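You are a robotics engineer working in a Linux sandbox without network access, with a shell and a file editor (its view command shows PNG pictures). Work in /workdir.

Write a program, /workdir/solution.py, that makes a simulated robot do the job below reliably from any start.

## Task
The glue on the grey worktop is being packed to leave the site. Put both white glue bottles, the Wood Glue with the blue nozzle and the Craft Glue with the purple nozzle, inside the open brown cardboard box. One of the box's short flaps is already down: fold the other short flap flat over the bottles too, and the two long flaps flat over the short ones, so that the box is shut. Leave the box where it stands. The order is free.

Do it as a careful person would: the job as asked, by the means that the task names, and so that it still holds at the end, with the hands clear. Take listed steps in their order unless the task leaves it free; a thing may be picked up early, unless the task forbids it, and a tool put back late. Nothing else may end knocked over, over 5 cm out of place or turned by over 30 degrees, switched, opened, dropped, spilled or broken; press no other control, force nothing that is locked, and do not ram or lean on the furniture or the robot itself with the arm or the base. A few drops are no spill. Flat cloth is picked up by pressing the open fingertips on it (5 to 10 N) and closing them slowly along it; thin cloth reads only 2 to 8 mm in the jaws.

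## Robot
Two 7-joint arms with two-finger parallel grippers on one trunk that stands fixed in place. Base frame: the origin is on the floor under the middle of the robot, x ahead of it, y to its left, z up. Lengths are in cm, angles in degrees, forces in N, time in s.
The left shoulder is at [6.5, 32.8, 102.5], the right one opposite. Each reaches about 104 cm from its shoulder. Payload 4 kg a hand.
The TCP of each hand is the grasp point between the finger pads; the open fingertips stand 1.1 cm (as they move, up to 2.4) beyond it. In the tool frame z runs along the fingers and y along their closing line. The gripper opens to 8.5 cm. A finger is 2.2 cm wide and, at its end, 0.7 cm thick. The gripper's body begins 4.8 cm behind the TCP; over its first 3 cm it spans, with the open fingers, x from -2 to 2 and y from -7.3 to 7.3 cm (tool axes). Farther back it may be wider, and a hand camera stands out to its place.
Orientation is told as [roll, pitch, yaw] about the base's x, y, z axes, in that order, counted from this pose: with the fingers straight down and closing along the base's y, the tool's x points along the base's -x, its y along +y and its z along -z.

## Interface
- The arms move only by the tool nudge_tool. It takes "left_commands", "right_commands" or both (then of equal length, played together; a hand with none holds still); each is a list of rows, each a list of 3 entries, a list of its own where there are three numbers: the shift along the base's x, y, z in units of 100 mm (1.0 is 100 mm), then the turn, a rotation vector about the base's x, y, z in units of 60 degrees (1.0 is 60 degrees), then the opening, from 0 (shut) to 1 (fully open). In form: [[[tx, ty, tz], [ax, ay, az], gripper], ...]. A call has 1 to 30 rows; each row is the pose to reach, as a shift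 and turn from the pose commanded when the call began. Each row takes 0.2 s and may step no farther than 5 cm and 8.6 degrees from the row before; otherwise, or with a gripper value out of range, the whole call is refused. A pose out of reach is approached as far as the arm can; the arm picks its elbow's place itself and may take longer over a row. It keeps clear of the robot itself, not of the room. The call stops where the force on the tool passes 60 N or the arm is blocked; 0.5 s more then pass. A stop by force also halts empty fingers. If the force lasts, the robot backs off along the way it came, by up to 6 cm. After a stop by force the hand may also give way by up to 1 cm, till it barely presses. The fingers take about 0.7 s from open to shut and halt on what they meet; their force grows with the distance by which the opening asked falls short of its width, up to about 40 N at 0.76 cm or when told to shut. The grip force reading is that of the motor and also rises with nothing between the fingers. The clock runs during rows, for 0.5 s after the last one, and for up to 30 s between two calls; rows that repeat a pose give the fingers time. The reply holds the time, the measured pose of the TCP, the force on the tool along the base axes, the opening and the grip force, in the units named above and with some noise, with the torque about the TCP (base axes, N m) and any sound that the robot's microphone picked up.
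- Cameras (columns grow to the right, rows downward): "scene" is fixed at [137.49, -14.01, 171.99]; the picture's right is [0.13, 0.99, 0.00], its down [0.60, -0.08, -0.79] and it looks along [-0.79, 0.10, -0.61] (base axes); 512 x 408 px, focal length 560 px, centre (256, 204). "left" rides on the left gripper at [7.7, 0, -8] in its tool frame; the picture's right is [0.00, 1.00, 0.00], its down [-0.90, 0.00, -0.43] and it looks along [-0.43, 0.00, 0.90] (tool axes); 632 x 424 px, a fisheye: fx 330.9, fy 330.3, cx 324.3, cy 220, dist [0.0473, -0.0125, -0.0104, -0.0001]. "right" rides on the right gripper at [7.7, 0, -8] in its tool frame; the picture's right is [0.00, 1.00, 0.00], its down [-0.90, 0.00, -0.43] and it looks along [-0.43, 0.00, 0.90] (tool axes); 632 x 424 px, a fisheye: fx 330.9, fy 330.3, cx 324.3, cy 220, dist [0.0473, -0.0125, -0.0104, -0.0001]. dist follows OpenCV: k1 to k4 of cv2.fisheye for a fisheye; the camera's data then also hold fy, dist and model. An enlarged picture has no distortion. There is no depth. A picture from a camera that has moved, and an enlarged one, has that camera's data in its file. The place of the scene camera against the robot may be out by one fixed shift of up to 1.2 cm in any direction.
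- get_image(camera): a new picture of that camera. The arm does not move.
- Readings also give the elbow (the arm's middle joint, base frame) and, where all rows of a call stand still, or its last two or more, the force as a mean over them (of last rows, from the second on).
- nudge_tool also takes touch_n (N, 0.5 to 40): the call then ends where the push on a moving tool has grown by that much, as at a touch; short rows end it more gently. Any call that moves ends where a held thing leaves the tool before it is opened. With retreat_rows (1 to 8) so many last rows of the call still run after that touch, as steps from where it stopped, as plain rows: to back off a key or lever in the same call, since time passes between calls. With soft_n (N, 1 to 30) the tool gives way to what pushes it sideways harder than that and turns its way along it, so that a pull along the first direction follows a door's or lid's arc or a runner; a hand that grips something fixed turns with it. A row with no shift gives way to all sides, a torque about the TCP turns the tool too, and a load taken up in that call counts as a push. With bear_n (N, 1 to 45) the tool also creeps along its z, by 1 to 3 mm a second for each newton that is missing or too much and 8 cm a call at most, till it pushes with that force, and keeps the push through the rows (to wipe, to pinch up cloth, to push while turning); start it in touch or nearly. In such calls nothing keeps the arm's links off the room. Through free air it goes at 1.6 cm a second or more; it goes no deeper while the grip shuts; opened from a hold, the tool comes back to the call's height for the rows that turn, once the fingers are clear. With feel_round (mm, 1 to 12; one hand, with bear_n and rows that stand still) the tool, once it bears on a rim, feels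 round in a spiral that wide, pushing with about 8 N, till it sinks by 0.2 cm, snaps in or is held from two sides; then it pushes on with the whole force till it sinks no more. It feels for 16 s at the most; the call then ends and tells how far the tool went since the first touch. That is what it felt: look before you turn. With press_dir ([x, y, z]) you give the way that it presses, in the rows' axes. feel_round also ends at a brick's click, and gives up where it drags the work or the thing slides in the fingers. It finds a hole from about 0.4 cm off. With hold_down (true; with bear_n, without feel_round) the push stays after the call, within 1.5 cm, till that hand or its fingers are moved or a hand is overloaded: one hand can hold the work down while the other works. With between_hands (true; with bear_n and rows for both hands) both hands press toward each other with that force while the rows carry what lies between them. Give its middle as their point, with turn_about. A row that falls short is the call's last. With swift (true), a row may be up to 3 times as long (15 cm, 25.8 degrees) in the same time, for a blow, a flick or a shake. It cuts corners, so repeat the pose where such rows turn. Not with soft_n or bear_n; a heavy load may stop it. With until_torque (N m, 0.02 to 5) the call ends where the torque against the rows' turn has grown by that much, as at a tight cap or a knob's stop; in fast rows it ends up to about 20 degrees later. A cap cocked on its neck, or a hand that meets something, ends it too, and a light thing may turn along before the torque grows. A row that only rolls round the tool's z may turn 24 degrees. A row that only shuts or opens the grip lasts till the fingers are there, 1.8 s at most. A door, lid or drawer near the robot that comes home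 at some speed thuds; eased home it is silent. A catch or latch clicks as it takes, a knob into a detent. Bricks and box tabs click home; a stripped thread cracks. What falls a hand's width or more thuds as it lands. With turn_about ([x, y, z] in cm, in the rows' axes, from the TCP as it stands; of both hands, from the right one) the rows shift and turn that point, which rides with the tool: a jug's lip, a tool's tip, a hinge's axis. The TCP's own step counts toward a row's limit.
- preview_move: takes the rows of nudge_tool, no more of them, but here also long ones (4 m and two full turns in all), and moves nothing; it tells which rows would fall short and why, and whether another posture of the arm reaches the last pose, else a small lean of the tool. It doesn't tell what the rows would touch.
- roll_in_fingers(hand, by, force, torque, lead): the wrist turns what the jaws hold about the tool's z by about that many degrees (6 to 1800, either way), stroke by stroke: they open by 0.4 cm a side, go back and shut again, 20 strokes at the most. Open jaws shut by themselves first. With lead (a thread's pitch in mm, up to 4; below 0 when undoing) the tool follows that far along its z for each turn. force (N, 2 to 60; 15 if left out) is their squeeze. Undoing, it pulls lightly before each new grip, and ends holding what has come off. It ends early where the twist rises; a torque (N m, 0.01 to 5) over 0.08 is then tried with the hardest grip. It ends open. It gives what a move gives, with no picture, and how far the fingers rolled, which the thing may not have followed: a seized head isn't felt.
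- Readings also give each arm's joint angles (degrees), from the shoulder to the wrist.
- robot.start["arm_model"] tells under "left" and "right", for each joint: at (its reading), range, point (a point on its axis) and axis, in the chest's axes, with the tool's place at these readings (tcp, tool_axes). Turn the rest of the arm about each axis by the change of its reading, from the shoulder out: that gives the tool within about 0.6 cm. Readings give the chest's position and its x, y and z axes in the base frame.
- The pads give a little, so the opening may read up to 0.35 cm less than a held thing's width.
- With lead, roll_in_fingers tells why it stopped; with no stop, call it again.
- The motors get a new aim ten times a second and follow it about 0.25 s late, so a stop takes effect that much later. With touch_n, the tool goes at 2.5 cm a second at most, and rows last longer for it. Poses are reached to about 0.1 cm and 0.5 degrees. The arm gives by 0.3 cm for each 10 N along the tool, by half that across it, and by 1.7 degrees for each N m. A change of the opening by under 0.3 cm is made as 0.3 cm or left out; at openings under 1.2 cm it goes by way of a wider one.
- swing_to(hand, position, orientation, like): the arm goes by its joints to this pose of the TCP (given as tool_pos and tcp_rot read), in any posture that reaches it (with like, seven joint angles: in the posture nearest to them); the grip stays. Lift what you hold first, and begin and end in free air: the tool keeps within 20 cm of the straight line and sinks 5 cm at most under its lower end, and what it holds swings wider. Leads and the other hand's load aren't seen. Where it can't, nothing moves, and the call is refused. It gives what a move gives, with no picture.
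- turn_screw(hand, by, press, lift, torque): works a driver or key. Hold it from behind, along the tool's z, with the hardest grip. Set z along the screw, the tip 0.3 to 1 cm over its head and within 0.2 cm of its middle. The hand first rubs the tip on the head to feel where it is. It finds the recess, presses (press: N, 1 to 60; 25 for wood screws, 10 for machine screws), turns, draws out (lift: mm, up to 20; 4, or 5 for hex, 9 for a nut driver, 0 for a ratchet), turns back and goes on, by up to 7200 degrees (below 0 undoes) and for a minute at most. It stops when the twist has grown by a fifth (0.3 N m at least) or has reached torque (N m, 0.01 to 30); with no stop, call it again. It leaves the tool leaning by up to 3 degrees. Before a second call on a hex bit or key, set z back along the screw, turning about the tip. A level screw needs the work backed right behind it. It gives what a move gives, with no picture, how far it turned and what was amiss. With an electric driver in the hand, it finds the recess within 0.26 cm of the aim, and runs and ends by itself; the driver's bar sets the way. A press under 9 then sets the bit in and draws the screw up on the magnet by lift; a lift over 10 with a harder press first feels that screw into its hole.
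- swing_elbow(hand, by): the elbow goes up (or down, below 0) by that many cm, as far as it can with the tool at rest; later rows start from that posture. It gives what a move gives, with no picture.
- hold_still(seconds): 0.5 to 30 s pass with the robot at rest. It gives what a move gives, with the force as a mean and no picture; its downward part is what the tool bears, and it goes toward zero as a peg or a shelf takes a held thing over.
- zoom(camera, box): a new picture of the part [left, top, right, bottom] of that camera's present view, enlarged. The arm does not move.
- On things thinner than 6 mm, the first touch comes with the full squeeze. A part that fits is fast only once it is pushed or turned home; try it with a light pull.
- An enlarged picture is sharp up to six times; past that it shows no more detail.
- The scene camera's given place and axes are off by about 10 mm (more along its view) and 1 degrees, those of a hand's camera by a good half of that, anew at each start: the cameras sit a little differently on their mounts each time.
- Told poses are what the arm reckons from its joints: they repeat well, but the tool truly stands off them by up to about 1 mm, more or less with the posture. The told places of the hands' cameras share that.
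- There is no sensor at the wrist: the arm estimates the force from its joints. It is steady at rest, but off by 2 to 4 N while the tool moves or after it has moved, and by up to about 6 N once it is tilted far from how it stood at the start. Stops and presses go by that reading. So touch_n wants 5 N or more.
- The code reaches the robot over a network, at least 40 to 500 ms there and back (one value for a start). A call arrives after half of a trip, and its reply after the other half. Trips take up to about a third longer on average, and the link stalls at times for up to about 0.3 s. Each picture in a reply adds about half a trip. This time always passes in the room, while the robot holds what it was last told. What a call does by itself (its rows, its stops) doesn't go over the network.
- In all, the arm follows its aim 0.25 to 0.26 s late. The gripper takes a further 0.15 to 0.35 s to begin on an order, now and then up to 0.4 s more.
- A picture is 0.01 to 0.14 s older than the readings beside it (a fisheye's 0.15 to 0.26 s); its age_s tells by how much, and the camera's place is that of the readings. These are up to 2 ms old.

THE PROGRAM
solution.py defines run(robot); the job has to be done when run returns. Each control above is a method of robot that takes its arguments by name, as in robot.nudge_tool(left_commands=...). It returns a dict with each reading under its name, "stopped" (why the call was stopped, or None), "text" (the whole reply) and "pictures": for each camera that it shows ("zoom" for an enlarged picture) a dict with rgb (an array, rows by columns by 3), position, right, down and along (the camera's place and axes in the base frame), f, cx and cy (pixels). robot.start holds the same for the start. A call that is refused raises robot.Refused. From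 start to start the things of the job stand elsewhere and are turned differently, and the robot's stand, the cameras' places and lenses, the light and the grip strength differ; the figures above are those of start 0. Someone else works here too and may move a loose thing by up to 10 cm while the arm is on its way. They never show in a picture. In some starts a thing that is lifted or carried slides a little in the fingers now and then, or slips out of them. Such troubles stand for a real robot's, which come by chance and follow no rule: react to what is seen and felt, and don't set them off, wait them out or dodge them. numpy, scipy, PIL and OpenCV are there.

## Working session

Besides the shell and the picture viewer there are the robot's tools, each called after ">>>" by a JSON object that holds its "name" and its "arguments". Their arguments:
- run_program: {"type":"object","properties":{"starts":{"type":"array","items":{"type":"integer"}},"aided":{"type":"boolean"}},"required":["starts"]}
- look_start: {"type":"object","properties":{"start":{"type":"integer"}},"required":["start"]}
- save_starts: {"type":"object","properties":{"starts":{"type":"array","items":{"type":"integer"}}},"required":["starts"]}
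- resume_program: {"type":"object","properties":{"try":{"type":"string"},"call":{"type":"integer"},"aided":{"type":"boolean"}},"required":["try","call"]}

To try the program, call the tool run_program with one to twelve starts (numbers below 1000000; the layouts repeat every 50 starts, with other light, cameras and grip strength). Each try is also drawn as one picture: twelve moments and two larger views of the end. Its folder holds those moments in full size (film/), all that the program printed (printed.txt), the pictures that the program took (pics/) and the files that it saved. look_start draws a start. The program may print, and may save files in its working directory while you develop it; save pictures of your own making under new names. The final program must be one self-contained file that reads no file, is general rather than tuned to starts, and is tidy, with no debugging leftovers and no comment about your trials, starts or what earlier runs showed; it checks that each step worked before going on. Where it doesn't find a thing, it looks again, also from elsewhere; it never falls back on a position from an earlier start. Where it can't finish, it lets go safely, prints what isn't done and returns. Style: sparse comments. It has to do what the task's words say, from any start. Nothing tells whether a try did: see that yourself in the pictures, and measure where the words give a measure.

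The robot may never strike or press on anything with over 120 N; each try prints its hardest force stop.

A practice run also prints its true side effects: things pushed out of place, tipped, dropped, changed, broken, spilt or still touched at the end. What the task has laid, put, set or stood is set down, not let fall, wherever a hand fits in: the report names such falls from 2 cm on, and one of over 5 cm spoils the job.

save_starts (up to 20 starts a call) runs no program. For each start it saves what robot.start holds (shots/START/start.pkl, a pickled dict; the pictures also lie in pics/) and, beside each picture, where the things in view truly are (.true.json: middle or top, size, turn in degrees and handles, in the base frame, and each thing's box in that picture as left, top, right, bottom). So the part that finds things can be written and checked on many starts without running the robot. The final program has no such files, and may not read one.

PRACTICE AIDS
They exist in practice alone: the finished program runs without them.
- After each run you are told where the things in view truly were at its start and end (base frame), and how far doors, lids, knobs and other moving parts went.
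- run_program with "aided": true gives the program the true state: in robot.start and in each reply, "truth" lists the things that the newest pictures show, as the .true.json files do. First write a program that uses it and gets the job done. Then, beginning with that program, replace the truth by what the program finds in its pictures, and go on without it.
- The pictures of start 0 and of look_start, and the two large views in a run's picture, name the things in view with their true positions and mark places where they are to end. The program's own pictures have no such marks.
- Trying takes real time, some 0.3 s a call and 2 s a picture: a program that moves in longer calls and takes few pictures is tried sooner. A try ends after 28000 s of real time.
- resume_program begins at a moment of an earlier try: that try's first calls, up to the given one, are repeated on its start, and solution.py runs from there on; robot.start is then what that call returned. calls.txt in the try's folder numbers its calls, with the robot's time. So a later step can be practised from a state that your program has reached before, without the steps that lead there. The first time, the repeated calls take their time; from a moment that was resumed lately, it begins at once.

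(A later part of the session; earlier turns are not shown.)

```bash
cd /workdir/dev; cat p3_truth.py p4_job.py run_truth.py common.py
```

```text
import pickle,time
BOTTLES={'Wood Glue':0,'Craft Glue':1}
T0=time.time(); HANDSREF=[]
def log(*a):
    np.set_printoptions(precision=2,suppress=True,linewidth=200)
    print('[%.0f|%.0f]'%(HANDSREF[0].reply['time_s'] if HANDSREF else 0,time.time()-T0),*[round(float(x),2) if isinstance(x,(float,np.floating)) else x for x in a],flush=True)
class Eyes:
    def __init__(s,robot,hands):
        s.robot,s.hands=robot,hands; s.clutter=None; s.rec=[]; HANDSREF.append(hands); s.box=None; s.known=[]
        s.truth=robot.start['truth']; s.update_box([]); s.tag='start'; s.collect()
    def collect(s):
        for t in s.truth:
            if t['name']=='glue bottle' and not any(np.linalg.norm(np.array(t['centre'])-k)<15 for k in s.known): s.known.append(np.array(t['centre']))
    def take(s,arm=None):
        cam=arm.hand if arm else 'scene'; r=s.robot.get_image(camera=cam); s.truth=r['truth']
        if len(s.known)<2: s.collect()
        import sys
        s.rec.append(dict(cam=cam,caller=sys._getframe(1).f_code.co_name+'/'+sys._getframe(2).f_code.co_name,truth=r['truth'],reply={k:v for k,v in s.hands.reply.items() if k not in('pictures','truth','text')},pic={k:v for k,v in r['pictures'][cam].items() if k!='rgb'}))
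        pickle.dump(s.rec,open('rec.pkl','wb'))
        return s.rec[-1]
    def calibrate(s,v): s.update_box(v)
    def update_box(s,v):
        b=[t for t in s.truth if t['name']=='cardboard box']
        if not b: return
        b=b[0]; box=Box(*b['centre'][:2],b['yaw'],s.box.angles if s.box else (30,45,45,-90))
        if s.box: box.yaw=s.box.yaw+wrap(box.yaw-s.box.yaw)
        for t in s.truth:
            if 'flap' in t['name']:
                if 'right' in t['name']: box=Box(*b['centre'][:2],box.yaw+wrap(heading_of(np.array(t['pivot'])-b['centre'])-box.yaw),box.angles)
        for t in s.truth:
            if 'flap' in t['name']:
                k=np.argmin(np.abs(wrap(heading_of(np.array(t['pivot'])-b['centre'])-box.yaw-FLAPS[:,0]))); box.angles[k]=t['now']
        s.box=box
    def map_clutter(s,v): pass
    def free_worktop(s,p):
        if abs(s.box.origin[1])>30:
            d=unit(s.box.origin*[1,1,0]); return (p-s.box.origin)@d>-14
        return (p[:,0]>57)&(p[:,1]>-55)&(p[:,1]<36)
    def tb(s,near,truth):
        b=[t for t in truth if t['name']=='glue bottle']
        return min(b,key=lambda t:np.linalg.norm(np.array(t['centre'])-near)) if b else None
    def find_bottle(s,name,views,near):
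        if near is None:
            c=sorted(s.known,key=lambda k:-heading_of(k))[BOTTLES[name]]; return Bottle(c+[0,0,4.75])
        t=s.tb(near.cap,s.truth)
        if t is None or t['tilt']>10: log('bottle?',t)
        return Bottle(np.array(t['centre'])+[0,0,4.75])
    def in_hand(s,arm,name):
        s.take(arm); t=s.tb(arm.pose[:3],s.truth)
        return t and ((np.array(t['centre'])-arm.pose[:3])@axes_of(arm.pose),t['tilt'],round(arm.pose[4]))

# ---------------------------------------------------------------- moving

class Hands:
    """The robot's controls, with the arms' state kept up to date."""

    def __init__(self, robot):
        self.robot = robot
        self.arms = [Arm(robot.start, hand) for hand in HANDS]
        self.asked = dict.fromkeys(HANDS, 1.0)
        self.aim = {}
        self.read(robot.start)

    def read(self, reply):
        self.reply = reply
        for arm in self.arms:
            position, axes = np.array(reply[arm.hand + "_tool_pos"], float), arm.told_axes(reply)
            arm.q = np.radians(reply[arm.hand + "_joint angles"])
            arm.pose = pose_of(position, axes, arm.pose)
            arm.width = float(np.clip(reply[arm.hand + "_gripper_width"], 0, FULL_OPENING))
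            if arm.hand not in self.aim or not self.near(arm, self.aim[arm.hand], 0.4, 1.5):
                self.aim[arm.hand] = arm.pose.copy()
        return reply

    @staticmethod
    def near(arm, pose, cm, degrees):
        return leg_lengths(np.array([arm.pose, pose]), cm, degrees)[0] < 1

    def force(self, arm):
        return np.array(self.reply[arm.hand + "_contact_force"], float)

    def play(self, arm, keys, cm=3.0, degrees=6.0, **options):
        """Moves through the key poses; gives why the arm stopped, or None."""
        keys = np.atleast_2d(keys)
        first = pose_of(self.aim[arm.hand][:3], axes_of(self.aim[arm.hand]), keys[0])
        poses = finely(np.vstack([first, keys]), cm, degrees)
        for part in np.array_split(poses, -(-len(poses) // 30)):
            aim = self.aim[arm.hand]
            turns = Rotation.from_matrix(axes_of(part) @ axes_of(aim).T).as_rotvec(degrees=True) / 60
            rows = [[((pose - aim)[:3] / 10).tolist(), turn.tolist(), self.asked[arm.hand]]
                    for pose, turn in zip(part, turns)]
            reply = self.robot.nudge_tool(**{arm.hand + "_commands": rows}, **options)
            arm.pose, self.aim[arm.hand] = part[-1], part[-1]
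            self.read(reply)
            if reply["stopped"]:
                self.aim[arm.hand] = arm.pose.copy()
                return reply["stopped"]
            if not self.near(arm, part[-1], 1.2, 5.0):
                return "the arm fell short"
        return None

    def must_play(self, arm, keys, **options):
        stop = self.play(arm, keys, **options)
        if stop:
            raise Trouble(f"{arm.hand} arm: {stop}")

    def grip(self, arm, width):
        opening = width / FULL_OPENING
        if abs(opening - self.asked[arm.hand]) > 0.01:
            self.asked[arm.hand] = opening
            rows = [[[0, 0, 0], [0, 0, 0], opening]] * 2
            self.read(self.robot.nudge_tool(**{arm.hand + "_commands": rows}))

    def swing(self, arm, q):
        """Goes by the joints, in steps short enough to stay on the straight way."""
        first = arm.q
        steps = max(1, int(np.ceil(np.degrees(np.abs(q - first).max()) / 70)))
        for k in range(1, steps + 1):
            like = first + (q - first) * k / steps
            tcp, axes = (v[0] for v in arm.forward(like[None])[:2])
            told = Rotation.from_matrix(axes @ FINGERS_DOWN).as_euler("xyz", degrees=True)
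            try:
                reply = self.robot.swing_to(hand=arm.hand, position=tcp.tolist(), orientation=told.tolist(),
                                            like=np.degrees(like).tolist())
            except self.robot.Refused as refusal:
                raise Trouble(f"{arm.hand} arm: {refusal}")
            arm.pose = pose_of(tcp, axes)
            self.aim[arm.hand] = arm.pose
            self.read(reply)
            if reply["stopped"]:
                raise Trouble(f"{arm.hand} arm: {reply['stopped']}")


# ---------------------------------------------------------------- the job

class Job:
    def __init__(self, robot):
        self.hands = Hands(robot)
        self.arms = self.hands.arms
        self.eyes = Eyes(robot, self.hands)
        self.rng = np.random.default_rng(1)
        self.bottles = dict.fromkeys(BOTTLES)
        self.packed = set()

    @property
    def box(self):
        return self.eyes.box

    def world(self, arm, without=None):
        capsules = [(np.array([0, 0, 60.0]), np.array([0, 0, 220.0]), 6.0)]
        for other in self.arms:
            if other is not arm:
                capsules += other.capsules()
        for name, bottle in self.bottles.items():
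            if bottle is not None and name != without:
                capsules += bottle.capsules()
        return World(self.box, capsules, self.eyes.clutter)

    def ready_pose(self, arm):
        heading = arm.side * max(arm.side * heading_of(self.box.origin - arm.shoulder) + 35, 12)
        return np.r_[(arm.shoulder + 42 * level(heading))[:2], WORKTOP + 49, heading, 58, 0]

    def go(self, arm, goal):
        for attempt in range(2):
            keys = plan_transit(arm, self.world(arm), goal, self.rng)
            if keys is not None:
                return self.hands.must_play(arm, keys[1:])
            if attempt == 0:
                self.rest(arm)
        raise Trouble(f"{arm.hand} arm: no clear way")

    def rest(self, arm):
        """Back to the ready pose, with the elbow up."""
        goal = self.ready_pose(arm)
        if not self.hands.near(arm, goal, 4.0, 10.0):
            keys = plan_transit(arm, self.world(arm), goal, self.rng)
            if keys is None:
                raise Trouble(f"{arm.hand} arm: no clear way back")
            self.hands.must_play(arm, keys[1:])
        roomy = arm.roomy_posture(goal)
        if np.degrees(np.abs(roomy - arm.q).max()) > 20:
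            self.hands.swing(arm, roomy)

    def unfold(self):
        for arm in self.arms:
            self.hands.play(arm, shifted(arm.pose, 11 * UP))
        for arm in self.arms:
            postures, _ = plan_unfolding(arm, self.world(arm), self.ready_pose(arm), self.rng)
            for q in postures:
                self.hands.swing(arm, q)

    def look(self, arm, target, distance, **wish):
        """A picture of the target by this arm's camera, or None where it gets no view."""
        pose, _ = plan_view(arm, self.world(arm), target, self.rng, distance, **wish)
        if pose is None:
            return None
        self.go(arm, pose)
        return self.eyes.take(arm)

    def measure_box(self):
        views = []
        for arm in self.arms:
            for distance, pitch, aside, roll in ((56, 42, -25, 0), (50, 28, 0, 35), (52, 45, 15, -35)):
                views.append(self.look(arm, self.box.place(0.0, 0.0, 20.0), distance, pitch=pitch,
                                       aside=arm.side * aside, roll=arm.side * roll))
            self.rest(arm)
        self.eyes.calibrate([view for view in views if view] + [self.eyes.take()])

    def check_box(self, arm=None):
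        """Looks at the box again; tells whether it is where it was."""
        before = self.box
        self.eyes.update_box([self.eyes.take()] + ([self.eyes.take(arm)] if arm else []))
        change = np.abs(self.box.values() - before.values())
        return change[:2].max() < 0.7 and change[2] < 2 and change[3:].max() < 5

    # ------------------------------------------------------------ bottles

    def nearer_arm(self, point):
        return min(self.arms, key=lambda arm: np.linalg.norm(point - arm.shoulder))

    def survey(self, name):
        """Two pictures side by side, for the bottle's place and what stands around it."""
        target = self.bottles[name].cap
        plans = [(plan_view(arm, self.world(arm), target, self.rng, 38, pitch=32), arm) for arm in self.arms]
        (pose, _), arm = min(plans, key=lambda plan: plan[0][1])
        self.go(arm, pose)
        views = [self.eyes.take(arm)]
        self.hands.must_play(arm, shifted(pose, -5.0 * arm.side * axes_of(pose)[:, 1]))
        views.append(self.eyes.take(arm))
        self.eyes.map_clutter(views)
        self.bottles[name] = self.eyes.find_bottle(name, views, self.bottles[name])
        self.rest(arm)

    def carries(self, name, bottle, extra=(), **options):
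        arms = [arm for arm in self.arms if np.linalg.norm(bottle.cap - arm.shoulder) < 104]
        flips = (False,) if bottle.standing() else (False, True)
        return [Carry(arm, self.world(arm, name).plus(extra), bottle, flip=flip, **options)
                for arm in arms for flip in flips]

    def plan_staging(self, name):
        """A short move on the worktop, to where the bottle can be taken from above."""
        bottle, box = self.bottles[name], self.box
        grid = np.arange(-32.0, 33, 3)
        spots = (bottle.cap + np.stack(np.broadcast_arrays(grid[:, None], grid, 0.0), -1)).reshape(-1, 3)
        spots[:, 2] = WORKTOP + CAP_HEIGHT
        spots = spots[self.eyes.free_worktop(spots) & ~(np.abs(box.local(spots)[:, :2]) < BOX_HALF + 5).all(1)]
        spheres = hand_spheres(6.5)
        ease = np.full(len(spots), np.inf)
        for arm in self.arms:
            for aside, tilt in ((0, 30), (0, 42), (25, 38), (-25, 38), (45, 35), (-45, 35)):
                grasp = np.column_stack([spots, heading_of(spots - arm.shoulder) + aside, np.tile([tilt, 0], (len(spots), 1))])
                poses = np.stack([grasp, backed(grasp, 6), backed(grasp, 12), shifted(backed(grasp, 6), 12 * UP)], 1)
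                score = Score(len(spots))
                keep_clear(score, self.world(arm, name), carried(poses, spheres), spheres[:, 3], (5.0, 1.0))
                score.limit(np.linalg.norm(backed(grasp, WRIST_BACK)[:, :3] - arm.shoulder, axis=1) - 68, 4.0)
                ease = np.minimum(ease, score.total() + (aside / 40) ** 2)
        ease += (np.linalg.norm(spots - bottle.cap, axis=1) / 9) ** 2
        best = None
        for _ in range(min(8, len(spots))):
            spot = spots[np.argmin(ease)]
            ease[np.linalg.norm(spots - spot, axis=1) < 6.5] += 1e3
            move = best_of(self.carries(name, bottle, favoured=box.local(spot)[:2], into_box=False), self.rng, 450)
            if move.fault < 1:
                then = best_of(self.carries(name, move.delivered()), self.rng, 600)
                if best is None or move.cost + rank(then) < best[0]:
                    best = move.cost + rank(then), move
                if then.fault < 0.8:
                    break

    def plan_pair(self, names):
        """The first bottle's way into the box, chosen to leave room for the second."""
        options = []
        for first, second in (names, names[::-1]):
            arm = best_of(self.carries(first, self.bottles[first]), self.rng, 450).arm
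            for favoured in ((-2, -8), (-2, 8), (13, -8), (13, 8)):
                plans = self.carries(first, self.bottles[first], favoured=np.array(favoured, float))
                plan = best_of([p for p in plans if p.arm is arm], self.rng, 450)
                if plan.fault < 1:
                    there = plan.delivered().capsules()
                    then = best_of(self.carries(second, self.bottles[second], there), self.rng, 450)
                    plan.favoured = plan.values[2:4].copy()
                    plan.solve(self.rng, 0)
                    options.append((rank(plan) + rank(then), first, plan))
            if options and min(option[0] for option in options) < 9:
                break
        return min(options, key=lambda option: option[0])[1:] if options else None

    def plan_next(self, names):
        direct = {name: best_of(self.carries(name, self.bottles[name]), self.rng, 1200) for name in names}
        for name, plan in direct.items():
            if plan.fault > 0.9 or plan.cost > 12:
                staging = self.plan_staging(name)
                if staging:
                    return name, staging
        choice = self.plan_pair(names) if len(names) > 1 else None
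        name, plan = choice or min(direct.items(), key=lambda item: rank(item[1]))
        if plan.fault >= 1:
            raise Trouble(f"no way found to bring the {name} into the box")
        return name, plan

    def close_in(self, name, plan):
        """Brings the open hand round the bottle, looking on the way; False if the bottle has gone."""
        arm = plan.arm
        self.hands.grip(arm, plan.open_width)
        self.go(arm, backed(plan.path()[0], plan.STANDOFF))
        for distance in (4.5, 0.0, None):
            seen = self.eyes.find_bottle(name, [self.eyes.take(arm)], plan.bottle)
            self.bottles[name] = seen
            if seen is None or np.linalg.norm(seen.cap - plan.bottle.cap) > 2.0:
                return False
            off = np.linalg.norm(seen.cap - plan.bottle.cap)
            if distance is None and off < 0.3:
                break
            plan.bottle = seen
            self.hands.must_play(arm, backed(plan.path()[0], distance or 0.0), cm=1.5)
        return True

    def fetch(self, name, plan):
        arm, hands = plan.arm, self.hands
        if not self.close_in(name, plan):
            log("bottle moved")
            self.hands.must_play(arm, backed(plan.path()[0], plan.STANDOFF))
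            return
        hands.grip(arm, 0.0)
        log("gripped", arm.width)
        keys = plan.path()
        for k in range(1, len(keys) - 1):
            stop = hands.play(arm, keys[k], cm=1.5, degrees=3.0)
            log("carry", k, stop, arm.width, self.eyes.in_hand(arm, name))
            if stop or abs(arm.width - plan.hold_width) > 0.6:
                raise Trouble("lost the bottle")
        stop = hands.play(arm, shifted(keys[-1], -1.0 * UP), cm=0.25, touch_n=5)
        log("set down", arm.pose[2] - keys[-1, 2], hands.force(arm), stop)
        hands.grip(arm, plan.open_width)
        hands.must_play(arm, backed(keys[-1], 6.0), cm=1.5)
        self.bottles[name] = self.eyes.find_bottle(name, [self.eyes.take(arm)], plan.delivered())
        log("left at", self.bottles[name].cap, self.bottles[name].axis, "meant", plan.delivered().cap)
        if self.box.holds(self.bottles[name].cap):
            self.packed.add(name)

    def pack(self):
        for name in BOTTLES:
            self.bottles[name] = self.eyes.find_bottle(name, [], None)
        for name in BOTTLES:
            self.survey(name)
        for _ in range(8):
            names = [name for name in BOTTLES if name not in self.packed]
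            if not names:
                return
            self.check_box()
            name, plan = self.plan_next(names)
            log("plan", name, plan.arm.hand, plan.into_box, plan.cost, plan.fault, plan.values[:5], plan.values[9::5])
            self.fetch(name, plan)
            self.rest(plan.arm)

    # ------------------------------------------------------------ flaps

    def strokes(self, flap, last, fingers=(0,), box=None):
        plans = []
        for arm in self.arms:
            world = self.world(arm)
            plans += [Stroke(arm, World(box or world.box, world.capsules, world.clutter), flap, last, finger)
                      for finger in fingers]
        return best_of(plans, self.rng, 1200)

    def plan_fold(self, flap):
        """The next stroke toward getting this flap flat."""
        whole = self.strokes(flap, FLAT)
        angle = self.box.angles[flap]
        if whole.cost < 3.5 and whole.fault < 1 or angle < -50:
            return whole
        part = self.strokes(flap, min(-20.0, angle - 30), (0, 1, -1))
        best = min(whole, part, key=rank)
        if flap == 0 and rank(best) > 4.5:
            for other in (1, 2):
                if self.box.angles[other] < WIDE - 5:
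                    easier = self.strokes(0, part.last, (0, 1, -1), self.box.with_angle(other, WIDE))
                    if rank(easier) < 0.75 * rank(best):
                        opener = self.strokes(other, WIDE)
                        if opener.fault < 1:
                            return opener
        return best

    def push(self, stroke):
        arm, hands = stroke.arm, self.hands
        poses = stroke.path()
        hands.grip(arm, stroke.width)
        self.go(arm, poses[0])
        if not self.check_box(arm):
            return
        if stroke.last > FLAT:
            hands.must_play(arm, poses[1:], cm=1.2)
        else:
            hands.must_play(arm, poses[1:-3], cm=1.2)
            hands.must_play(arm, shifted(poses[-2], 0.5 * UP), cm=1.2)
            stop = hands.play(arm, shifted(poses[-2], -1.0 * UP), cm=0.12, touch_n=5)
            log("press", arm.pose[2] - poses[-2, 2], hands.force(arm), stop)
            hands.must_play(arm, shifted(arm.pose, 4 * UP))
        self.eyes.box = self.box.with_angle(stroke.flap, stroke.last)

    def shut(self):
        longs = sorted((1, 2), key=lambda f: np.linalg.norm(self.box.flap_frame(f, np.float64(0))[0][:2]))
        for flap in [0] + longs:
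            for _ in range(6):
                if self.box.angles[flap] < FLAT + 2:
                    break
                stroke = self.plan_fold(flap)
                log("stroke", stroke.flap, stroke.arm.hand, stroke.finger, stroke.first, stroke.last, stroke.cost, stroke.fault, stroke.values[:5])
                if stroke.fault >= 1:
                    raise Trouble(f"no way found to fold the {FLAP_NAMES[flap]}")
                self.push(stroke)
                self.look(stroke.arm, self.box.place(0.0, 0.0, 22.0), 50, pitch=42)
                self.check_box(stroke.arm)
                log("box", self.box.values())
                self.rest(stroke.arm)

    def work(self):
        self.unfold()
        self.measure_box()
        self.pack()
        self.shut()


WIDE = 58.0

def run(robot):
    job=Job(robot)
    try: job.work()
    except Trouble as e: log('TROUBLE',e); job.eyes.take(); [job.eyes.take(a) for a in job.arms]
import json,pickle,sys,time,os
os.environ.setdefault('OPENBLAS_NUM_THREADS','1')
import numpy as np
np.set_printoptions(precision=1,suppress=True,linewidth=200)
def load(parts):
    g={}
    for p in parts: exec(compile(open(f'/workdir/dev/{p}.py').read(),p,'exec'),g)
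    return g
def start(i): return pickle.load(open(f'/workdir/shots/{i}/start.pkl','rb'))
def truth(i):
    T={}
    for c in ['scene','left','right']:
        for t in json.load(open(f'/workdir/shots/{i}/pics/000_{c}.true.json'))['things']: T[(t['name'],tuple(t['centre']))]=t
    T=list(T.values()); box=[t for t in T if t['name']=='cardboard box'][0]
    bs=sorted([t for t in T if t['name']=='glue bottle'],key=lambda t:-np.arctan2(t['centre'][1],t['centre'][0]))
    return (box['centre'][0],box['centre'][1],box['yaw']),[(b['centre'][0],b['centre'][1],b['yaw']) for b in bs]
```

```bash
cd /workdir/dev; cat p1_model.py p2_plan.py p3_truth.py p4_job.py run_truth.py > ../solution.py; ls /workdir/runs
```

```text
004_start27
005_start21
006_start27
007_start0
007_start2
```

>>> {"name": "run_program", "arguments": {"starts": [17,25,44,29,6,23], "aided": true}}

```text
start 17: the program ran to its end; ended at 107 s after 49 calls; force stops 0; side effects: glue bottle is still touched; picture: runs/008_start17/film.png
truly, at the start (base frame, cm): glue bottle middle [90.5, -21.5, 98.7], turned 22.0 degrees; cardboard box middle [59.8, -33.0, 101.3], turned 51.0 degrees; glue bottle middle [7.9, -74.7, 98.7], turned 158.0 degrees; cardboard box right flap middle [73.6, -15.7, 118.7], turned to 30.1 degrees (shut -90.0, open 60.0); cardboard box back flap middle [45.3, -21.4, 118.0], turned to 45.2 degrees (shut -90.0, open 60.0); cardboard box front flap middle [74.3, -44.5, 118.0], turned to 45.2 degrees (shut -90.0, open 60.0); cardboard box left flap middle [52.4, -42.2, 112.7], turned to -90.0 degrees (shut -90.0, open 60.0)
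truly, at the end (base frame, cm): glue bottle middle [90.4, -21.5, 99.5], turned 22.0 degrees; cardboard box middle [59.8, -33.0, 101.3], turned 51.0 degrees; glue bottle middle [7.9, -74.7, 98.7], turned 158.0 degrees; cardboard box right flap middle [73.6, -15.7, 118.7], turned to 30.1 degrees (shut -90.0, open 60.0); cardboard box back flap middle [45.3, -21.4, 118.0], turned to 45.2 degrees (shut -90.0, open 60.0); cardboard box front flap middle [74.3, -44.5, 118.0], turned to 45.2 degrees (shut -90.0, open 60.0); cordless glue gun trigger middle [111.9, -34.5, 104.0], slid to -0.0 (shut 0.0, open 1.6); piece of cornice with a glued bead middle [99.0, 1.4, 91.7], turned -138.0 degrees; cordless glue gun middle [112.3, -34.8, 103.1], turned 50.0 degrees; cordless glue gun battery middle [113.9, -36.3, 92.3], turned 50.0 degrees; cordless brad nailer safety nose middle [120.3, -15.4, 110.6], slid to -0.0 (shut 0.0, open 0.8); cordless glue gun switch middle [115.7, -37.7, 112.0], slid to 0.0 (shut 0.0, open 1.2); sealant gun rod middle [98.1, -49.5, 92.7], slid to 0.0 (shut 0.0, open 13.5); cardboard box left flap middle [52.4, -42.2, 112.7], turned to -90.0 degrees (shut -90.0, open 60.0); sealant gun trigger middle [84.4, -53.7, 91.8], slid to -0.0 (shut 0.0, open 2.8); cordless brad nailer trigger middle [125.7, -22.1, 105.1], slid to -0.0 (shut 0.0, open 0.7)
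truly, parts that move: cardboard box right flap turns from -90 (shut) to 60 (open) degrees: 30.1 at the start, 30.1 to 30.1 on the way, 30.1 at the end; cardboard box back flap turns from -90 (shut) to 60 (open) degrees: 45.2 at the start, 45.2 to 45.2 on the way, 45.2 at the end; cardboard box front flap turns from -90 (shut) to 60 (open) degrees: 45.2 at the start, 45.2 to 45.2 on the way, 45.2 at the end; cardboard box left flap turns from -90 (shut) to 60 (open) degrees: -90 at the start, -90 to -90 on the way, -90 at the end; cordless glue gun trigger slides from 0 (shut) to 16 (open) mm: -0 at the start, -0 to -0 on the way, -0 at the end; cordless brad nailer safety nose slides from 0 (shut) to 8 (open) mm: -0 at the start, -0 to -0 on the way, -0 at the end; sealant gun rod slides from 0 (shut) to 135 (open) mm: 0 at the start, 0 to 0 on the way, 0 at the end; cordless glue gun switch slides from 0 (shut) to 12 (open) mm: 0 at the start, 0 to 0 on the way, 0 at the end
[71|211] plan Wood Glue left False 2.78 0.72 [-40.62  74.44  39.44  13.84 -25.41] [-1.71 -0.56 -0.25]
[106|290] gripped 2.88
[107|295] carry 1 the arm fell short 2.88 (array([-4.79, -0.02,  2.26]), 1, 73)
[107|295] TROUBLE lost the bottle

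start 25: the program ran to its end; ended at 97 s after 51 calls; force stops 0; side effects: glue bottle is still touched; picture: runs/008_start25/film.png
truly, at the start (base frame, cm): glue bottle middle [16.7, 71.7, 98.7], turned -43.0 degrees; cardboard box middle [48.3, 48.9, 101.3], turned 157.0 degrees; glue bottle middle [74.8, 6.8, 98.7], turned -150.0 degrees; cardboard box right flap middle [27.9, 57.4, 118.7], turned to 30.1 degrees (shut -90.0, open 60.0); cardboard box back flap middle [41.2, 31.8, 118.0], turned to 45.2 degrees (shut -90.0, open 60.0); cardboard box front flap middle [55.4, 66.0, 118.0], turned to 45.2 degrees (shut -90.0, open 60.0); cardboard box left flap middle [59.2, 44.3, 112.7], turned to -90.0 degrees (shut -90.0, open 60.0); sealant gun trigger middle [53.7, 84.4, 91.8], slid to -0.0 (shut 0.0, open 2.8); sealant gun middle [63.5, 77.4, 92.1], turned 45.0 degrees
truly, at the end (base frame, cm): glue bottle middle [13.3, 73.4, 113.0], turned -33.0 degrees; cardboard box middle [48.3, 48.9, 101.3], turned 157.0 degrees; glue bottle middle [74.8, 6.8, 98.7], turned -150.0 degrees; cardboard box right flap middle [27.9, 57.4, 118.7], turned to 30.1 degrees (shut -90.0, open 60.0); cardboard box back flap middle [41.2, 31.8, 118.0], turned to 45.2 degrees (shut -90.0, open 60.0); cardboard box front flap middle [55.4, 66.0, 118.0], turned to 45.2 degrees (shut -90.0, open 60.0); piece of cornice with a glued bead middle [-1.4, 99.0, 91.7], turned -48.0 degrees
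truly, parts that move: cardboard box right flap turns from -90 (shut) to 60 (open) degrees: 30.1 at the start, 30.1 to 30.1 on the way, 30.1 at the end; cardboard box back flap turns from -90 (shut) to 60 (open) degrees: 45.2 at the start, 45.2 to 45.2 on the way, 45.2 at the end; cardboard box front flap turns from -90 (shut) to 60 (open) degrees: 45.2 at the start, 45.2 to 45.2 on the way, 45.2 at the end; cardboard box left flap turns from -90 (shut) to 60 (open) degrees: -90 at the start, -90 to -90 on the way, -90 at the end; sealant gun trigger slides from 0 (shut) to 28 (open) mm: -0 at the start, -0 to -0 on the way, -0 at the end; sealant gun rod slides from 0 (shut) to 135 (open) mm: 0 at the start, 0 to 0 on the way, 0 at the end; cordless glue gun trigger slides from 0 (shut) to 16 (open) mm: -0 at the start, -0 to -0 on the way, -0 at the end
[71|206] plan Wood Glue left True 3.21 0.39 [ 80.09  33.99  -0.68  -6.86 -61.54] [-0.84 10.08  1.85]
[92|254] gripped 3.0
[93|258] carry 1 None 2.74 (array([-3.7 , -0.14,  7.67]), 3, 34)
[97|267] carry 2 None 1.25 (array([-3.63,  0.01,  8.33]), 3, 33)
[97|267] TROUBLE lost the bottle

start 44: the program ran to its end; ended at 144 s after 76 calls; force stops 0; side effects: none; picture: runs/008_start44/film.png
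truly, at the start (base frame, cm): glue bottle middle [82.0, 18.9, 98.7], turned 21.0 degrees; cardboard box middle [78.0, 0.0, 101.3], turned 180.0 degrees; glue bottle middle [62.8, -42.4, 98.7], turned -106.0 degrees; cardboard box right flap middle [55.9, 0.0, 118.7], turned to 30.1 degrees (shut -90.0, open 60.0); cardboard box back flap middle [78.0, -18.5, 118.0], turned to 45.2 degrees (shut -90.0, open 60.0); cardboard box front flap middle [78.0, 18.5, 118.0], turned to 45.2 degrees (shut -90.0, open 60.0)
truly, at the end (base frame, cm): glue bottle middle [89.7, 32.5, 92.1], turned 95.0 degrees; cardboard box middle [78.0, 0.0, 101.3], turned 180.0 degrees; glue bottle middle [62.8, -42.4, 98.7], turned -106.0 degrees; cardboard box right flap middle [55.9, 0.0, 118.7], turned to 30.1 degrees (shut -90.0, open 60.0); cardboard box back flap middle [78.0, -18.5, 118.0], turned to 45.2 degrees (shut -90.0, open 60.0); cardboard box front flap middle [78.0, 18.5, 118.0], turned to 45.2 degrees (shut -90.0, open 60.0); cordless glue gun trigger middle [103.5, 49.7, 104.0], slid to -0.0 (shut 0.0, open 1.6); cordless glue gun switch middle [108.5, 50.1, 112.0], slid to 0.0 (shut 0.0, open 1.2); cordless glue gun middle [104.0, 49.7, 103.1], turned 95.0 degrees; cardboard box left flap middle [89.8, 0.0, 112.7], turned to -90.0 degrees (shut -90.0, open 60.0); cordless brad nailer safety nose middle [95.9, 69.2, 110.6], slid to -0.0 (shut 0.0, open 0.8); sealant gun rod middle [104.4, 29.4, 92.7], slid to 0.0 (shut 0.0, open 13.5); sealant gun trigger middle [97.6, 16.7, 91.8], slid to -0.0 (shut 0.0, open 2.8); piece of cornice with a glued bead middle [69.0, 66.0, 91.7], turned -93.0 degrees; cordless glue gun stick middle [113.7, 50.6, 109.2], slid to -0.0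 (shut 0.0, open 5.5); cordless glue gun battery middle [106.2, 49.9, 92.3], turned 95.0 degrees
truly, parts that move: cardboard box right flap turns from -90 (shut) to 60 (open) degrees: 30.1 at the start, 30.1 to 30.1 on the way, 30.1 at the end; cardboard box back flap turns from -90 (shut) to 60 (open) degrees: 45.2 at the start, 45.2 to 45.2 on the way, 45.2 at the end; cardboard box front flap turns from -90 (shut) to 60 (open) degrees: 45.2 at the start, 45.2 to 45.2 on the way, 45.2 at the end; cardboard box left flap turns from -90 (shut) to 60 (open) degrees: -90 at the start, -90 to -90 on the way, -90 at the end; sealant gun trigger slides from 0 (shut) to 28 (open) mm: -0 at the start, -0 to -0 on the way, -0 at the end; sealant gun rod slides from 0 (shut) to 135 (open) mm: 0 at the start, 0 to 0 on the way, 0 at the end; cordless glue gun trigger slides from 0 (shut) to 16 (open) mm: -0 at the start, -0 to -0 on the way, -0 at the end; cordless glue gun switch slides from 0 (shut) to 12 (open) mm: 0 at the start, 0 to 0 on the way, 0 at the end
[77|196] plan Wood Glue left False 1.11 0.52 [-70.63  63.69  -5.   -28.9    8.79] [-0.29  0.08  0.07]
[96|238] gripped 2.91
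[98|244] carry 1 None 2.91 (array([-4.54,  0.01,  3.14]), 0, 64)
[100|251] carry 2 None 2.91 (array([-4.59,  0.07,  3.12]), 0, 63)
[101|257] carry 3 None 2.91 (array([-4.49, -0.01,  3.11]), 0, 64)
[102|262] carry 4 None 2.91 (array([-4.57, -0.01,  3.17]), 0, 64)
[104|270] carry 5 None 2.91 (array([-4.58,  0.04,  3.17]), 0, 64)
[108|282] set down -0.02 [-0.5  0.8  2.3] stopped in row 13 (left hand): the force on the tool changed by as much as was asked; the commanded pose now lies on the row's line, as far along as the tool got
[112|292] left at [ 83.    28.9  103.45] [0. 0. 1.] meant [ 83.   28.9 103.5]
[116|315] plan Wood Glue left True 3.09 0.68 [-22.32  34.    -0.72  -2.08 -16.36] [-1.01 10.47  3.1 ]
[138|371] gripped 3.0
[139|378] carry 1 None 2.97 (array([-2.85, -0.1 ,  5.3 ]), 1, 34)
[143|389] carry 2 stopped in row 12 (left hand): the held thing left the tool; the commanded pose is now the measured one 0.0 (array([-2.02, -0.86, 31.84]), 90, 33)
[143|389] TROUBLE lost the bottle

start 29: the program ran to its end; ended at 317 s after 152 calls; force stops 0; side effects: none; picture: runs/008_start29/film.png
truly, at the start (base frame, cm): glue bottle middle [92.1, 32.9, 98.7], turned -20.0 degrees; cardboard box middle [71.6, 10.5, 101.3], turned 95.0 degrees; glue bottle middle [62.1, -41.8, 98.7], turned -42.0 degrees; cardboard box right flap middle [69.8, 32.6, 118.7], turned to 30.1 degrees (shut -90.0, open 60.0); cardboard box back flap middle [53.1, 9.0, 118.0], turned to 45.2 degrees (shut -90.0, open 60.0); cardboard box front flap middle [90.1, 12.0, 118.0], turned to 45.2 degrees (shut -90.0, open 60.0)
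truly, at the end (base frame, cm): cardboard box middle [71.6, 10.5, 101.3], turned 95.0 degrees; cardboard box right flap middle [70.7, 22.3, 112.7], turned to -90.0 degrees (shut -90.0, open 60.0); cardboard box back flap middle [64.7, 9.9, 113.2], turned to -90.0 degrees (shut -90.0, open 60.0); cardboard box front flap middle [78.5, 11.0, 113.2], turned to -90.0 degrees (shut -90.0, open 60.0)
truly, parts that move: cardboard box right flap turns from -90 (shut) to 60 (open) degrees: 30.1 at the start, -90 to 30.1 on the way, -90 at the end; cardboard box back flap turns from -90 (shut) to 60 (open) degrees: 45.2 at the start, -90 to 45.4 on the way, -90 at the end; cardboard box front flap turns from -90 (shut) to 60 (open) degrees: 45.2 at the start, -90 to 45.6 on the way, -90 at the end; cardboard box left flap turns from -90 (shut) to 60 (open) degrees: -90 at the start, -90 to -90 on the way, -90 at the end; cordless glue gun trigger slides from 0 (shut) to 16 (open) mm: -0 at the start, -0 to -0 on the way, -0 at the end; cordless glue gun switch slides from 0 (shut) to 12 (open) mm: 0 at the start, 0 to 0 on the way, 0 at the end; cordless brad nailer safety nose slides from 0 (shut) to 8 (open) mm: -0 at the start, -0 to -0 on the way, -0 at the end; sealant gun rod slides from 0 (shut) to 135 (open) mm: 0 at the start, 0 to 0 on the way, 0 at the end
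n Wood Glue left True 4.49 0.74 [-34.09  47.2   -1.25  -6.97 -13.01] [ 3.21  3.96 -0.58]
[147|417] gripped 2.85
[148|422] carry 1 None 2.85 (array([-3.7 , -0.08,  4.29]), 0, 47)
[152|437] carry 2 None 2.85 (array([-3.65, -0.02,  4.34]), 4, 51)
[157|452] carry 3 None 2.85 (array([-3.82,  0.05,  4.31]), 4, 51)
[162|465] carry 4 None 2.85 (array([-3.88,  0.02,  4.23]), 0, 47)
[166|476] carry 5 None 2.85 (array([-3.85, -0.03,  4.34]), 0, 47)
[170|485] set down 0.23 [-1.   2.  -0.8] stopped in row 12 (left hand): the force on the tool changed by as much as was asked; the commanded pose now lies on the row's line, as far along as the tool got
[173|493] left at [ 78.6    9.8  104.05] [0. 0. 1.] meant [ 78.65   9.82 103.9 ]
[179|506] plan Craft Glue right True 2.6 0.7 [-0.81 33.42  6.56  0.82 43.47] [-0.61  3.12  9.61]
[193|535] gripped 3.07
[194|540] carry 1 None 3.07 (array([-2.73,  0.08,  5.16]), 0, 33)
[197|549] carry 2 None 3.07 (array([-2.78,  0.05,  5.17]), 0, 33)
[202|563] carry 3 None 2.91 (array([-2.9 ,  0.12,  5.39]), 3, 37)
[206|575] carry 4 None 2.91 (array([-2.93,  0.15,  5.33]), 10, 43)
[210|592] carry 5 None 2.91 (array([-3.16,  0.08,  5.63]), 1, 33)
[214|605] set down 0.68 [ 1.  -0.2 -2. ] stopped in row 11 (right hand): the force on the tool changed by as much as was asked; the commanded pose now lies on the row's line, as far along as the tool got
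[217|614] left at [ 70.2   16.7  104.05] [0. 0. 1.] meant [ 70.26  16.97 103.9 ]
[226|636] stroke 0 left 0 30.1 -90.0 0.06 0.01 [  3.85  11.49 -58.39  49.89  -0.33]
[246|697] press 0.38 [-0.8  3.2  1.7] stopped in row 7 (left hand): the force on the tool changed by as much as was asked; the commanded pose now lies on the row's line, as far along as the tool got
[250|712] box [ 71.6   10.5   94.61 -90.    45.4   45.4  -90.  ]
[256|726] stroke 1 left 0 45.4 -90.0 0.1 0.03 [-2.43 11.22 14.72 44.77  6.26]
[274|770] press 0.34 [-1.5  1.2  1.2] stopped in row 5 (left hand): the force on the tool changed by as much as was asked; the commanded pose now lies on the row's line, as far along as the tool got
[280|785] box [ 71.6   10.5   94.61 -90.   -90.    45.6  -90.  ]
[285|796] stroke 2 left 0 45.6 -90.0 1.87 0.62 [ 16.84   9.87 -48.34 104.8  -95.56]
[306|849] press 0.03 [-3.   2.5  1.5] stopped in row 8 (left hand): the force on the tool changed by as much as was asked; the commanded pose now lies on the row's line, as far along as the tool got
[310|865] box [ 71.6   10.5   94.61 -90.   -90.   -90.   -90.  ]

start 6: the program ran to its end; ended at 176 s after 79 calls; force stops 0; side effects: glue bottle is still touched; picture: runs/008_start6/film.png
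truly, at the start (base frame, cm): glue bottle middle [58.4, 57.3, 98.7], turned 60.0 degrees; cardboard box middle [70.9, 13.6, 101.3], turned -1.0 degrees; glue bottle middle [61.3, -13.1, 98.7], turned -164.0 degrees; cardboard box right flap middle [93.0, 13.0, 118.7], turned to 30.1 degrees (shut -90.0, open 60.0); cardboard box back flap middle [71.4, 32.1, 118.0], turned to 45.2 degrees (shut -90.0, open 60.0); cardboard box front flap middle [70.4, -4.9, 118.0], turned to 45.2 degrees (shut -90.0, open 60.0)
truly, at the end (base frame, cm): glue bottle middle [82.5, 6.5, 99.3], turned -2.0 degrees; cardboard box middle [70.9, 13.6, 101.3], turned -2.0 degrees; glue bottle middle [69.1, 10.6, 121.4], turned 178.0 degrees; cardboard box right flap middle [93.0, 13.0, 118.7], turned to 30.1 degrees (shut -90.0, open 60.0); cardboard box back flap middle [71.4, 32.1, 118.0], turned to 45.3 degrees (shut -90.0, open 60.0); cardboard box front flap middle [70.4, -4.9, 118.0], turned to 45.3 degrees (shut -90.0, open 60.0); cardboard box left flap middle [59.1, 13.9, 112.7], turned to -90.0 degrees (shut -90.0, open 60.0)
truly, parts that move: cardboard box right flap turns from -90 (shut) to 60 (open) degrees: 30.1 at the start, 30.1 to 30.1 on the way, 30.1 at the end; cardboard box back flap turns from -90 (shut) to 60 (open) degrees: 45.2 at the start, 45.2 to 45.3 on the way, 45.3 at the end; cardboard box front flap turns from -90 (shut) to 60 (open) degrees: 45.2 at the start, 45.2 to 45.3 on the way, 45.3 at the end; cardboard box left flap turns from -90 (shut) to 60 (open) degrees: -90 at the start, -90 to -90 on the way, -90 at the end; cordless brad nailer safety nose slides from 0 (shut) to 8 (open) mm: -0 at the start, -0 to -0 on the way, -0 at the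 end; sealant gun rod slides from 0 (shut) to 135 (open) mm: 0 at the start, 0 to 0 on the way, 0 at the end; moisture meter switch slides from 0 (shut) to 12 (open) mm: 0 at the start, 0 to 0 on the way, 0 at the end
[80|204] plan Wood Glue left True 2.64 0.25 [ 29.27  38.06  11.85  -6.77 -61.01] [-0.33  8.68  1.14]
[105|263] gripped 3.08
[106|269] carry 1 None 3.08 (array([-3.08,  0.02,  4.89]), 1, 38)
[110|283] carry 2 None 3.08 (array([-3.13, -0.  ,  4.97]), 1, 38)
[115|301] carry 3 None 3.04 (array([-3.09,  0.04,  4.91]), 9, 47)
[120|317] carry 4 None 3.04 (array([-3.27, -0.03,  4.99]), 1, 40)
[126|336] carry 5 None 3.04 (array([-3.27, -0.05,  5.09]), 1, 38)
[130|349] set down 0.32 [ 1.2  2.5 -0.7] stopped in row 12 (left hand): the force on the tool changed by as much as was asked; the commanded pose now lies on the row's line, as far along as the tool got
[133|362] left at [ 82.5    6.5  104.05] [0. 0. 1.] meant [ 82.56   6.52 103.9 ]
[140|379] plan Craft Glue left True 4.07 0.85 [21.13 39.77 11.62  4.32  2.3 ] [ 0.59 -1.42  6.44]
[157|418] gripped 2.84
[158|424] carry 1 None 2.76 (array([-4.96, -0.03,  6.65]), 0, 40)
[163|437] carry 2 None 2.76 (array([-4.94,  0.03,  6.7 ]), 1, 41)
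[168|448] carry 3 None 2.76 (array([-5.26,  0.08,  6.96]), 2, 38)
[173|463] carry 4 None 1.4 (array([-6.53,  0.21,  6.65]), 5, 46)
[173|463] TROUBLE lost the bottle

start 23: the program ran to its end; ended at 184 s after 106 calls; force stops 0; side effects: glue bottle is still touched; picture: runs/008_start23/film.png
truly, at the start (base frame, cm): glue bottle middle [69.7, 19.8, 98.7], turned 2.0 degrees; cardboard box middle [78.0, 0.0, 101.3], turned 180.0 degrees; glue bottle middle [64.9, -31.4, 98.7], turned 88.0 degrees; cardboard box right flap middle [55.9, 0.0, 118.7], turned to 30.1 degrees (shut -90.0, open 60.0); cardboard box back flap middle [78.0, -18.5, 118.0], turned to 45.2 degrees (shut -90.0, open 60.0); cardboard box front flap middle [78.0, 18.5, 118.0], turned to 45.2 degrees (shut -90.0, open 60.0)
truly, at the end (base frame, cm): glue bottle middle [70.1, 3.4, 99.3], turned 1.0 degrees; cardboard box middle [78.0, 0.0, 101.3], turned -180.0 degrees; glue bottle middle [78.7, -2.1, 99.5], turned 127.0 degrees; cardboard box right flap middle [55.9, 0.0, 118.7], turned to 30.1 degrees (shut -90.0, open 60.0); cardboard box back flap middle [78.0, -18.5, 118.0], turned to 45.3 degrees (shut -90.0, open 60.0); cardboard box front flap middle [78.0, 18.5, 118.0], turned to 45.3 degrees (shut -90.0, open 60.0); cardboard box left flap middle [89.9, 0.0, 112.7], turned to -90.0 degrees (shut -90.0, open 60.0); sealant gun middle [99.6, 4.8, 92.1], turned 0.0 degrees; sealant gun trigger middle [97.6, 16.7, 91.8], slid to -0.0 (shut 0.0, open 2.8); sealant gun rod middle [104.4, 29.4, 92.7], slid to 0.0 (shut 0.0, open 13.5)
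truly, parts that move: cardboard box right flap turns from -90 (shut) to 60 (open) degrees: 30.1 at the start, 30.1 to 30.1 on the way, 30.1 at the end; cardboard box back flap turns from -90 (shut) to 60 (open) degrees: 45.2 at the start, 45.2 to 45.3 on the way, 45.3 at the end; cardboard box front flap turns from -90 (shut) to 60 (open) degrees: 45.2 at the start, 45.2 to 45.3 on the way, 45.3 at the end; cardboard box left flap turns from -90 (shut) to 60 (open) degrees: -90 at the start, -90 to -90 on the way, -90 at the end; sealant gun trigger slides from 0 (shut) to 28 (open) mm: -0 at the start, -0 to -0 on the way, -0 at the end; sealant gun rod slides from 0 (shut) to 135 (open) mm: 0 at the start, 0 to 0 on the way, 0 at the end; cordless glue gun trigger slides from 0 (shut) to 16 (open) mm: -0 at the start, -0 to -0 on the way, -0 at the end; cordless glue gun switch slides from 0 (shut) to 12 (open) mm: 0 at the start, 0 to 0 on the way, 0 at the end
[71|201] plan Wood Glue left False 1.37 0.67 [-33.67  71.81   7.3  -29.81  10.68] [0.41 0.03 0.16]
[90|247] gripped 2.9
[92|253] carry 1 None 2.9 (array([-4.8 ,  0.07,  2.48]), 0, 72)
[93|259] carry 2 None 2.9 (array([-4.82,  0.09,  2.51]), 1, 72)
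[95|264] carry 3 None 2.9 (array([-4.77,  0.04,  2.48]), 0, 72)
[96|269] carry 4 None 2.9 (array([-4.83,  0.05,  2.48]), 0, 72)
[97|274] carry 5 None 2.9 (array([-4.84, -0.03,  2.54]), 0, 72)
[100|284] set down -0.07 [0.  0.6 1. ] stopped in row 13 (left hand): the force on the tool changed by as much as was asked; the commanded pose now lies on the row's line, as far along as the tool got
[104|293] left at [ 70.8   29.7  103.45] [0. 0. 1.] meant [ 70.7   29.81 103.5 ]
[108|313] plan Wood Glue left True 3.17 0.37 [-29.34  26.14   7.66  -2.67 -15.54] [-3.29  6.92 12.55]
[128|368] gripped 2.9
[129|373] carry 1 None 2.87 (array([-3.74, -0.15,  7.59]), 1, 26)
[132|386] carry 2 None 2.87 (array([-3.67, -0.15,  7.64]), 4, 23)
[136|405] carry 3 None 2.87 (array([-3.8 , -0.17,  7.59]), 7, 33)
[140|421] carry 4 None 2.87 (array([-3.72, -0.08,  7.64]), 12, 39)
[145|437] carry 5 None 2.87 (array([-3.73, -0.2 ,  7.57]), 2, 26)
[146|444] set down 2.78 [-0.2  0.3 -0.5] stopped in row 4 (left hand): the force on the tool changed by as much as was asked; the commanded pose now lies on the row's line, as far along as the tool got
[149|453] left at [ 70.1    3.4  104.15] [0. 0. 1.] meant [ 70.34   2.67 103.9 ]
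[154|466] plan Craft Glue right True 2.68 0.62 [-2.27 33.14 -0.94  2.19 39.41] [-4.02  5.34  6.44]
[166|491] gripped 3.27
[167|495] carry 1 None 2.9 (array([-4.04, -0.01,  7.35]), 0, 33)
[171|505] carry 2 None 2.9 (array([-4.02, -0.01,  7.37]), 4, 29)
[175|516] carry 3 None 2.9 (array([-4.  , -0.06,  7.4 ]), 5, 38)
[179|530] carry 4 None 2.9 (array([-4.09,  0.03,  7.43]), 7, 40)
[183|543] carry 5 the arm fell short 0.82 (array([-5.62, -0.14,  8.4 ]), 9, 35)
[183|543] TROUBLE lost the bottle
```

```bash
cd /workdir/runs; cat /workdir/dev/mont.py; for s in 25 23 44; do echo == $s; ls 008_start$s/pics | grep png | tr '\n' ' '; echo; done; tail -12 008_start25/calls.txt | cut -c1-260
```

```text
import sys
from PIL import Image, ImageDraw
def mont(files,out,cols=3,scale=1.0):
    ims=[Image.open(f).convert('RGB') for f in files]
    ims=[im.resize((int(im.width*scale),int(im.height*scale)),Image.LANCZOS) for im in ims]
    w=max(i.width for i in ims); h=max(i.height for i in ims)
    W=Image.new('RGB',(w*min(cols,len(ims)),h*((len(ims)+cols-1)//cols)))
    for j,(f,im) in enumerate(zip(files,ims)):
        ImageDraw.Draw(im).text((3,3),'/'.join(f.split('/')[-3:]),fill=(255,255,0)); W.paste(im,((j%cols)*w,(j//cols)*h))
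    W.save(out)
if __name__=='__main__':
    mont(sys.argv[3:],'/tmp/m.png',int(sys.argv[1]),float(sys.argv[2]))
== 25
000_left.png 000_right.png 000_scene.png 014_left.png 016_left.png 019_left.png 023_right.png 025_right.png 028_right.png 034_scene.png 036_left.png 038_left.png 042_right.png 045_right.png 047_scene.png 051_left.png 053_left.png 056_left.png 059_left.png 062_left.png 063_scene.png 064_left.png 065_right.png 
== 23
000_left.png 000_right.png 000_scene.png 014_left.png 016_left.png 019_left.png 026_right.png 028_right.png 031_right.png 036_scene.png 038_left.png 040_left.png 044_right.png 046_right.png 049_scene.png 053_left.png 056_left.png 058_left.png 062_left.png 064_left.png 066_left.png 068_left.png 071_left.png 076_left.png 078_scene.png 081_left.png 083_left.png 085_left.png 089_left.png 091_left.png 094_left.png 096_left.png 099_left.png 103_left.png 106_scene.png 109_right.png 112_right.png 114_right.png 117_right.png 119_right.png 122_right.png 124_right.png 126_right.png 127_scene.png 128_left.png 129_right.png 
== 44
000_left.png 000_right.png 000_scene.png 014_left.png 016_left.png 019_left.png 026_right.png 028_right.png 031_right.png 036_scene.png 038_left.png 040_left.png 044_right.png 046_right.png 049_scene.png 053_left.png 056_left.png 058_left.png 062_left.png 064_left.png 066_left.png 068_left.png 071_left.png 076_left.png 079_scene.png 082_left.png 084_left.png 086_left.png 090_left.png 092_left.png 093_scene.png 094_left.png 095_right.png 
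40 89.1 s nudge_tool
41 89.2 s get_image
42 90.7 s nudge_tool
43 90.8 s get_image
44 92.4 s nudge_tool
45 93.4 s nudge_tool
46 93.5 s get_image
47 96.6 s nudge_tool
48 96.7 s get_image
49 96.8 s get_image
50 97.0 s get_image
51 97.1 s get_image
```

```bash
cd /workdir/runs; python3 ../dev/mont.py 3 0.75 008_start23/pics/{112,114,117,119,124,126}_right.png 008_start25/pics/{056,059,062}_left.png
```

```text
(no output)
```

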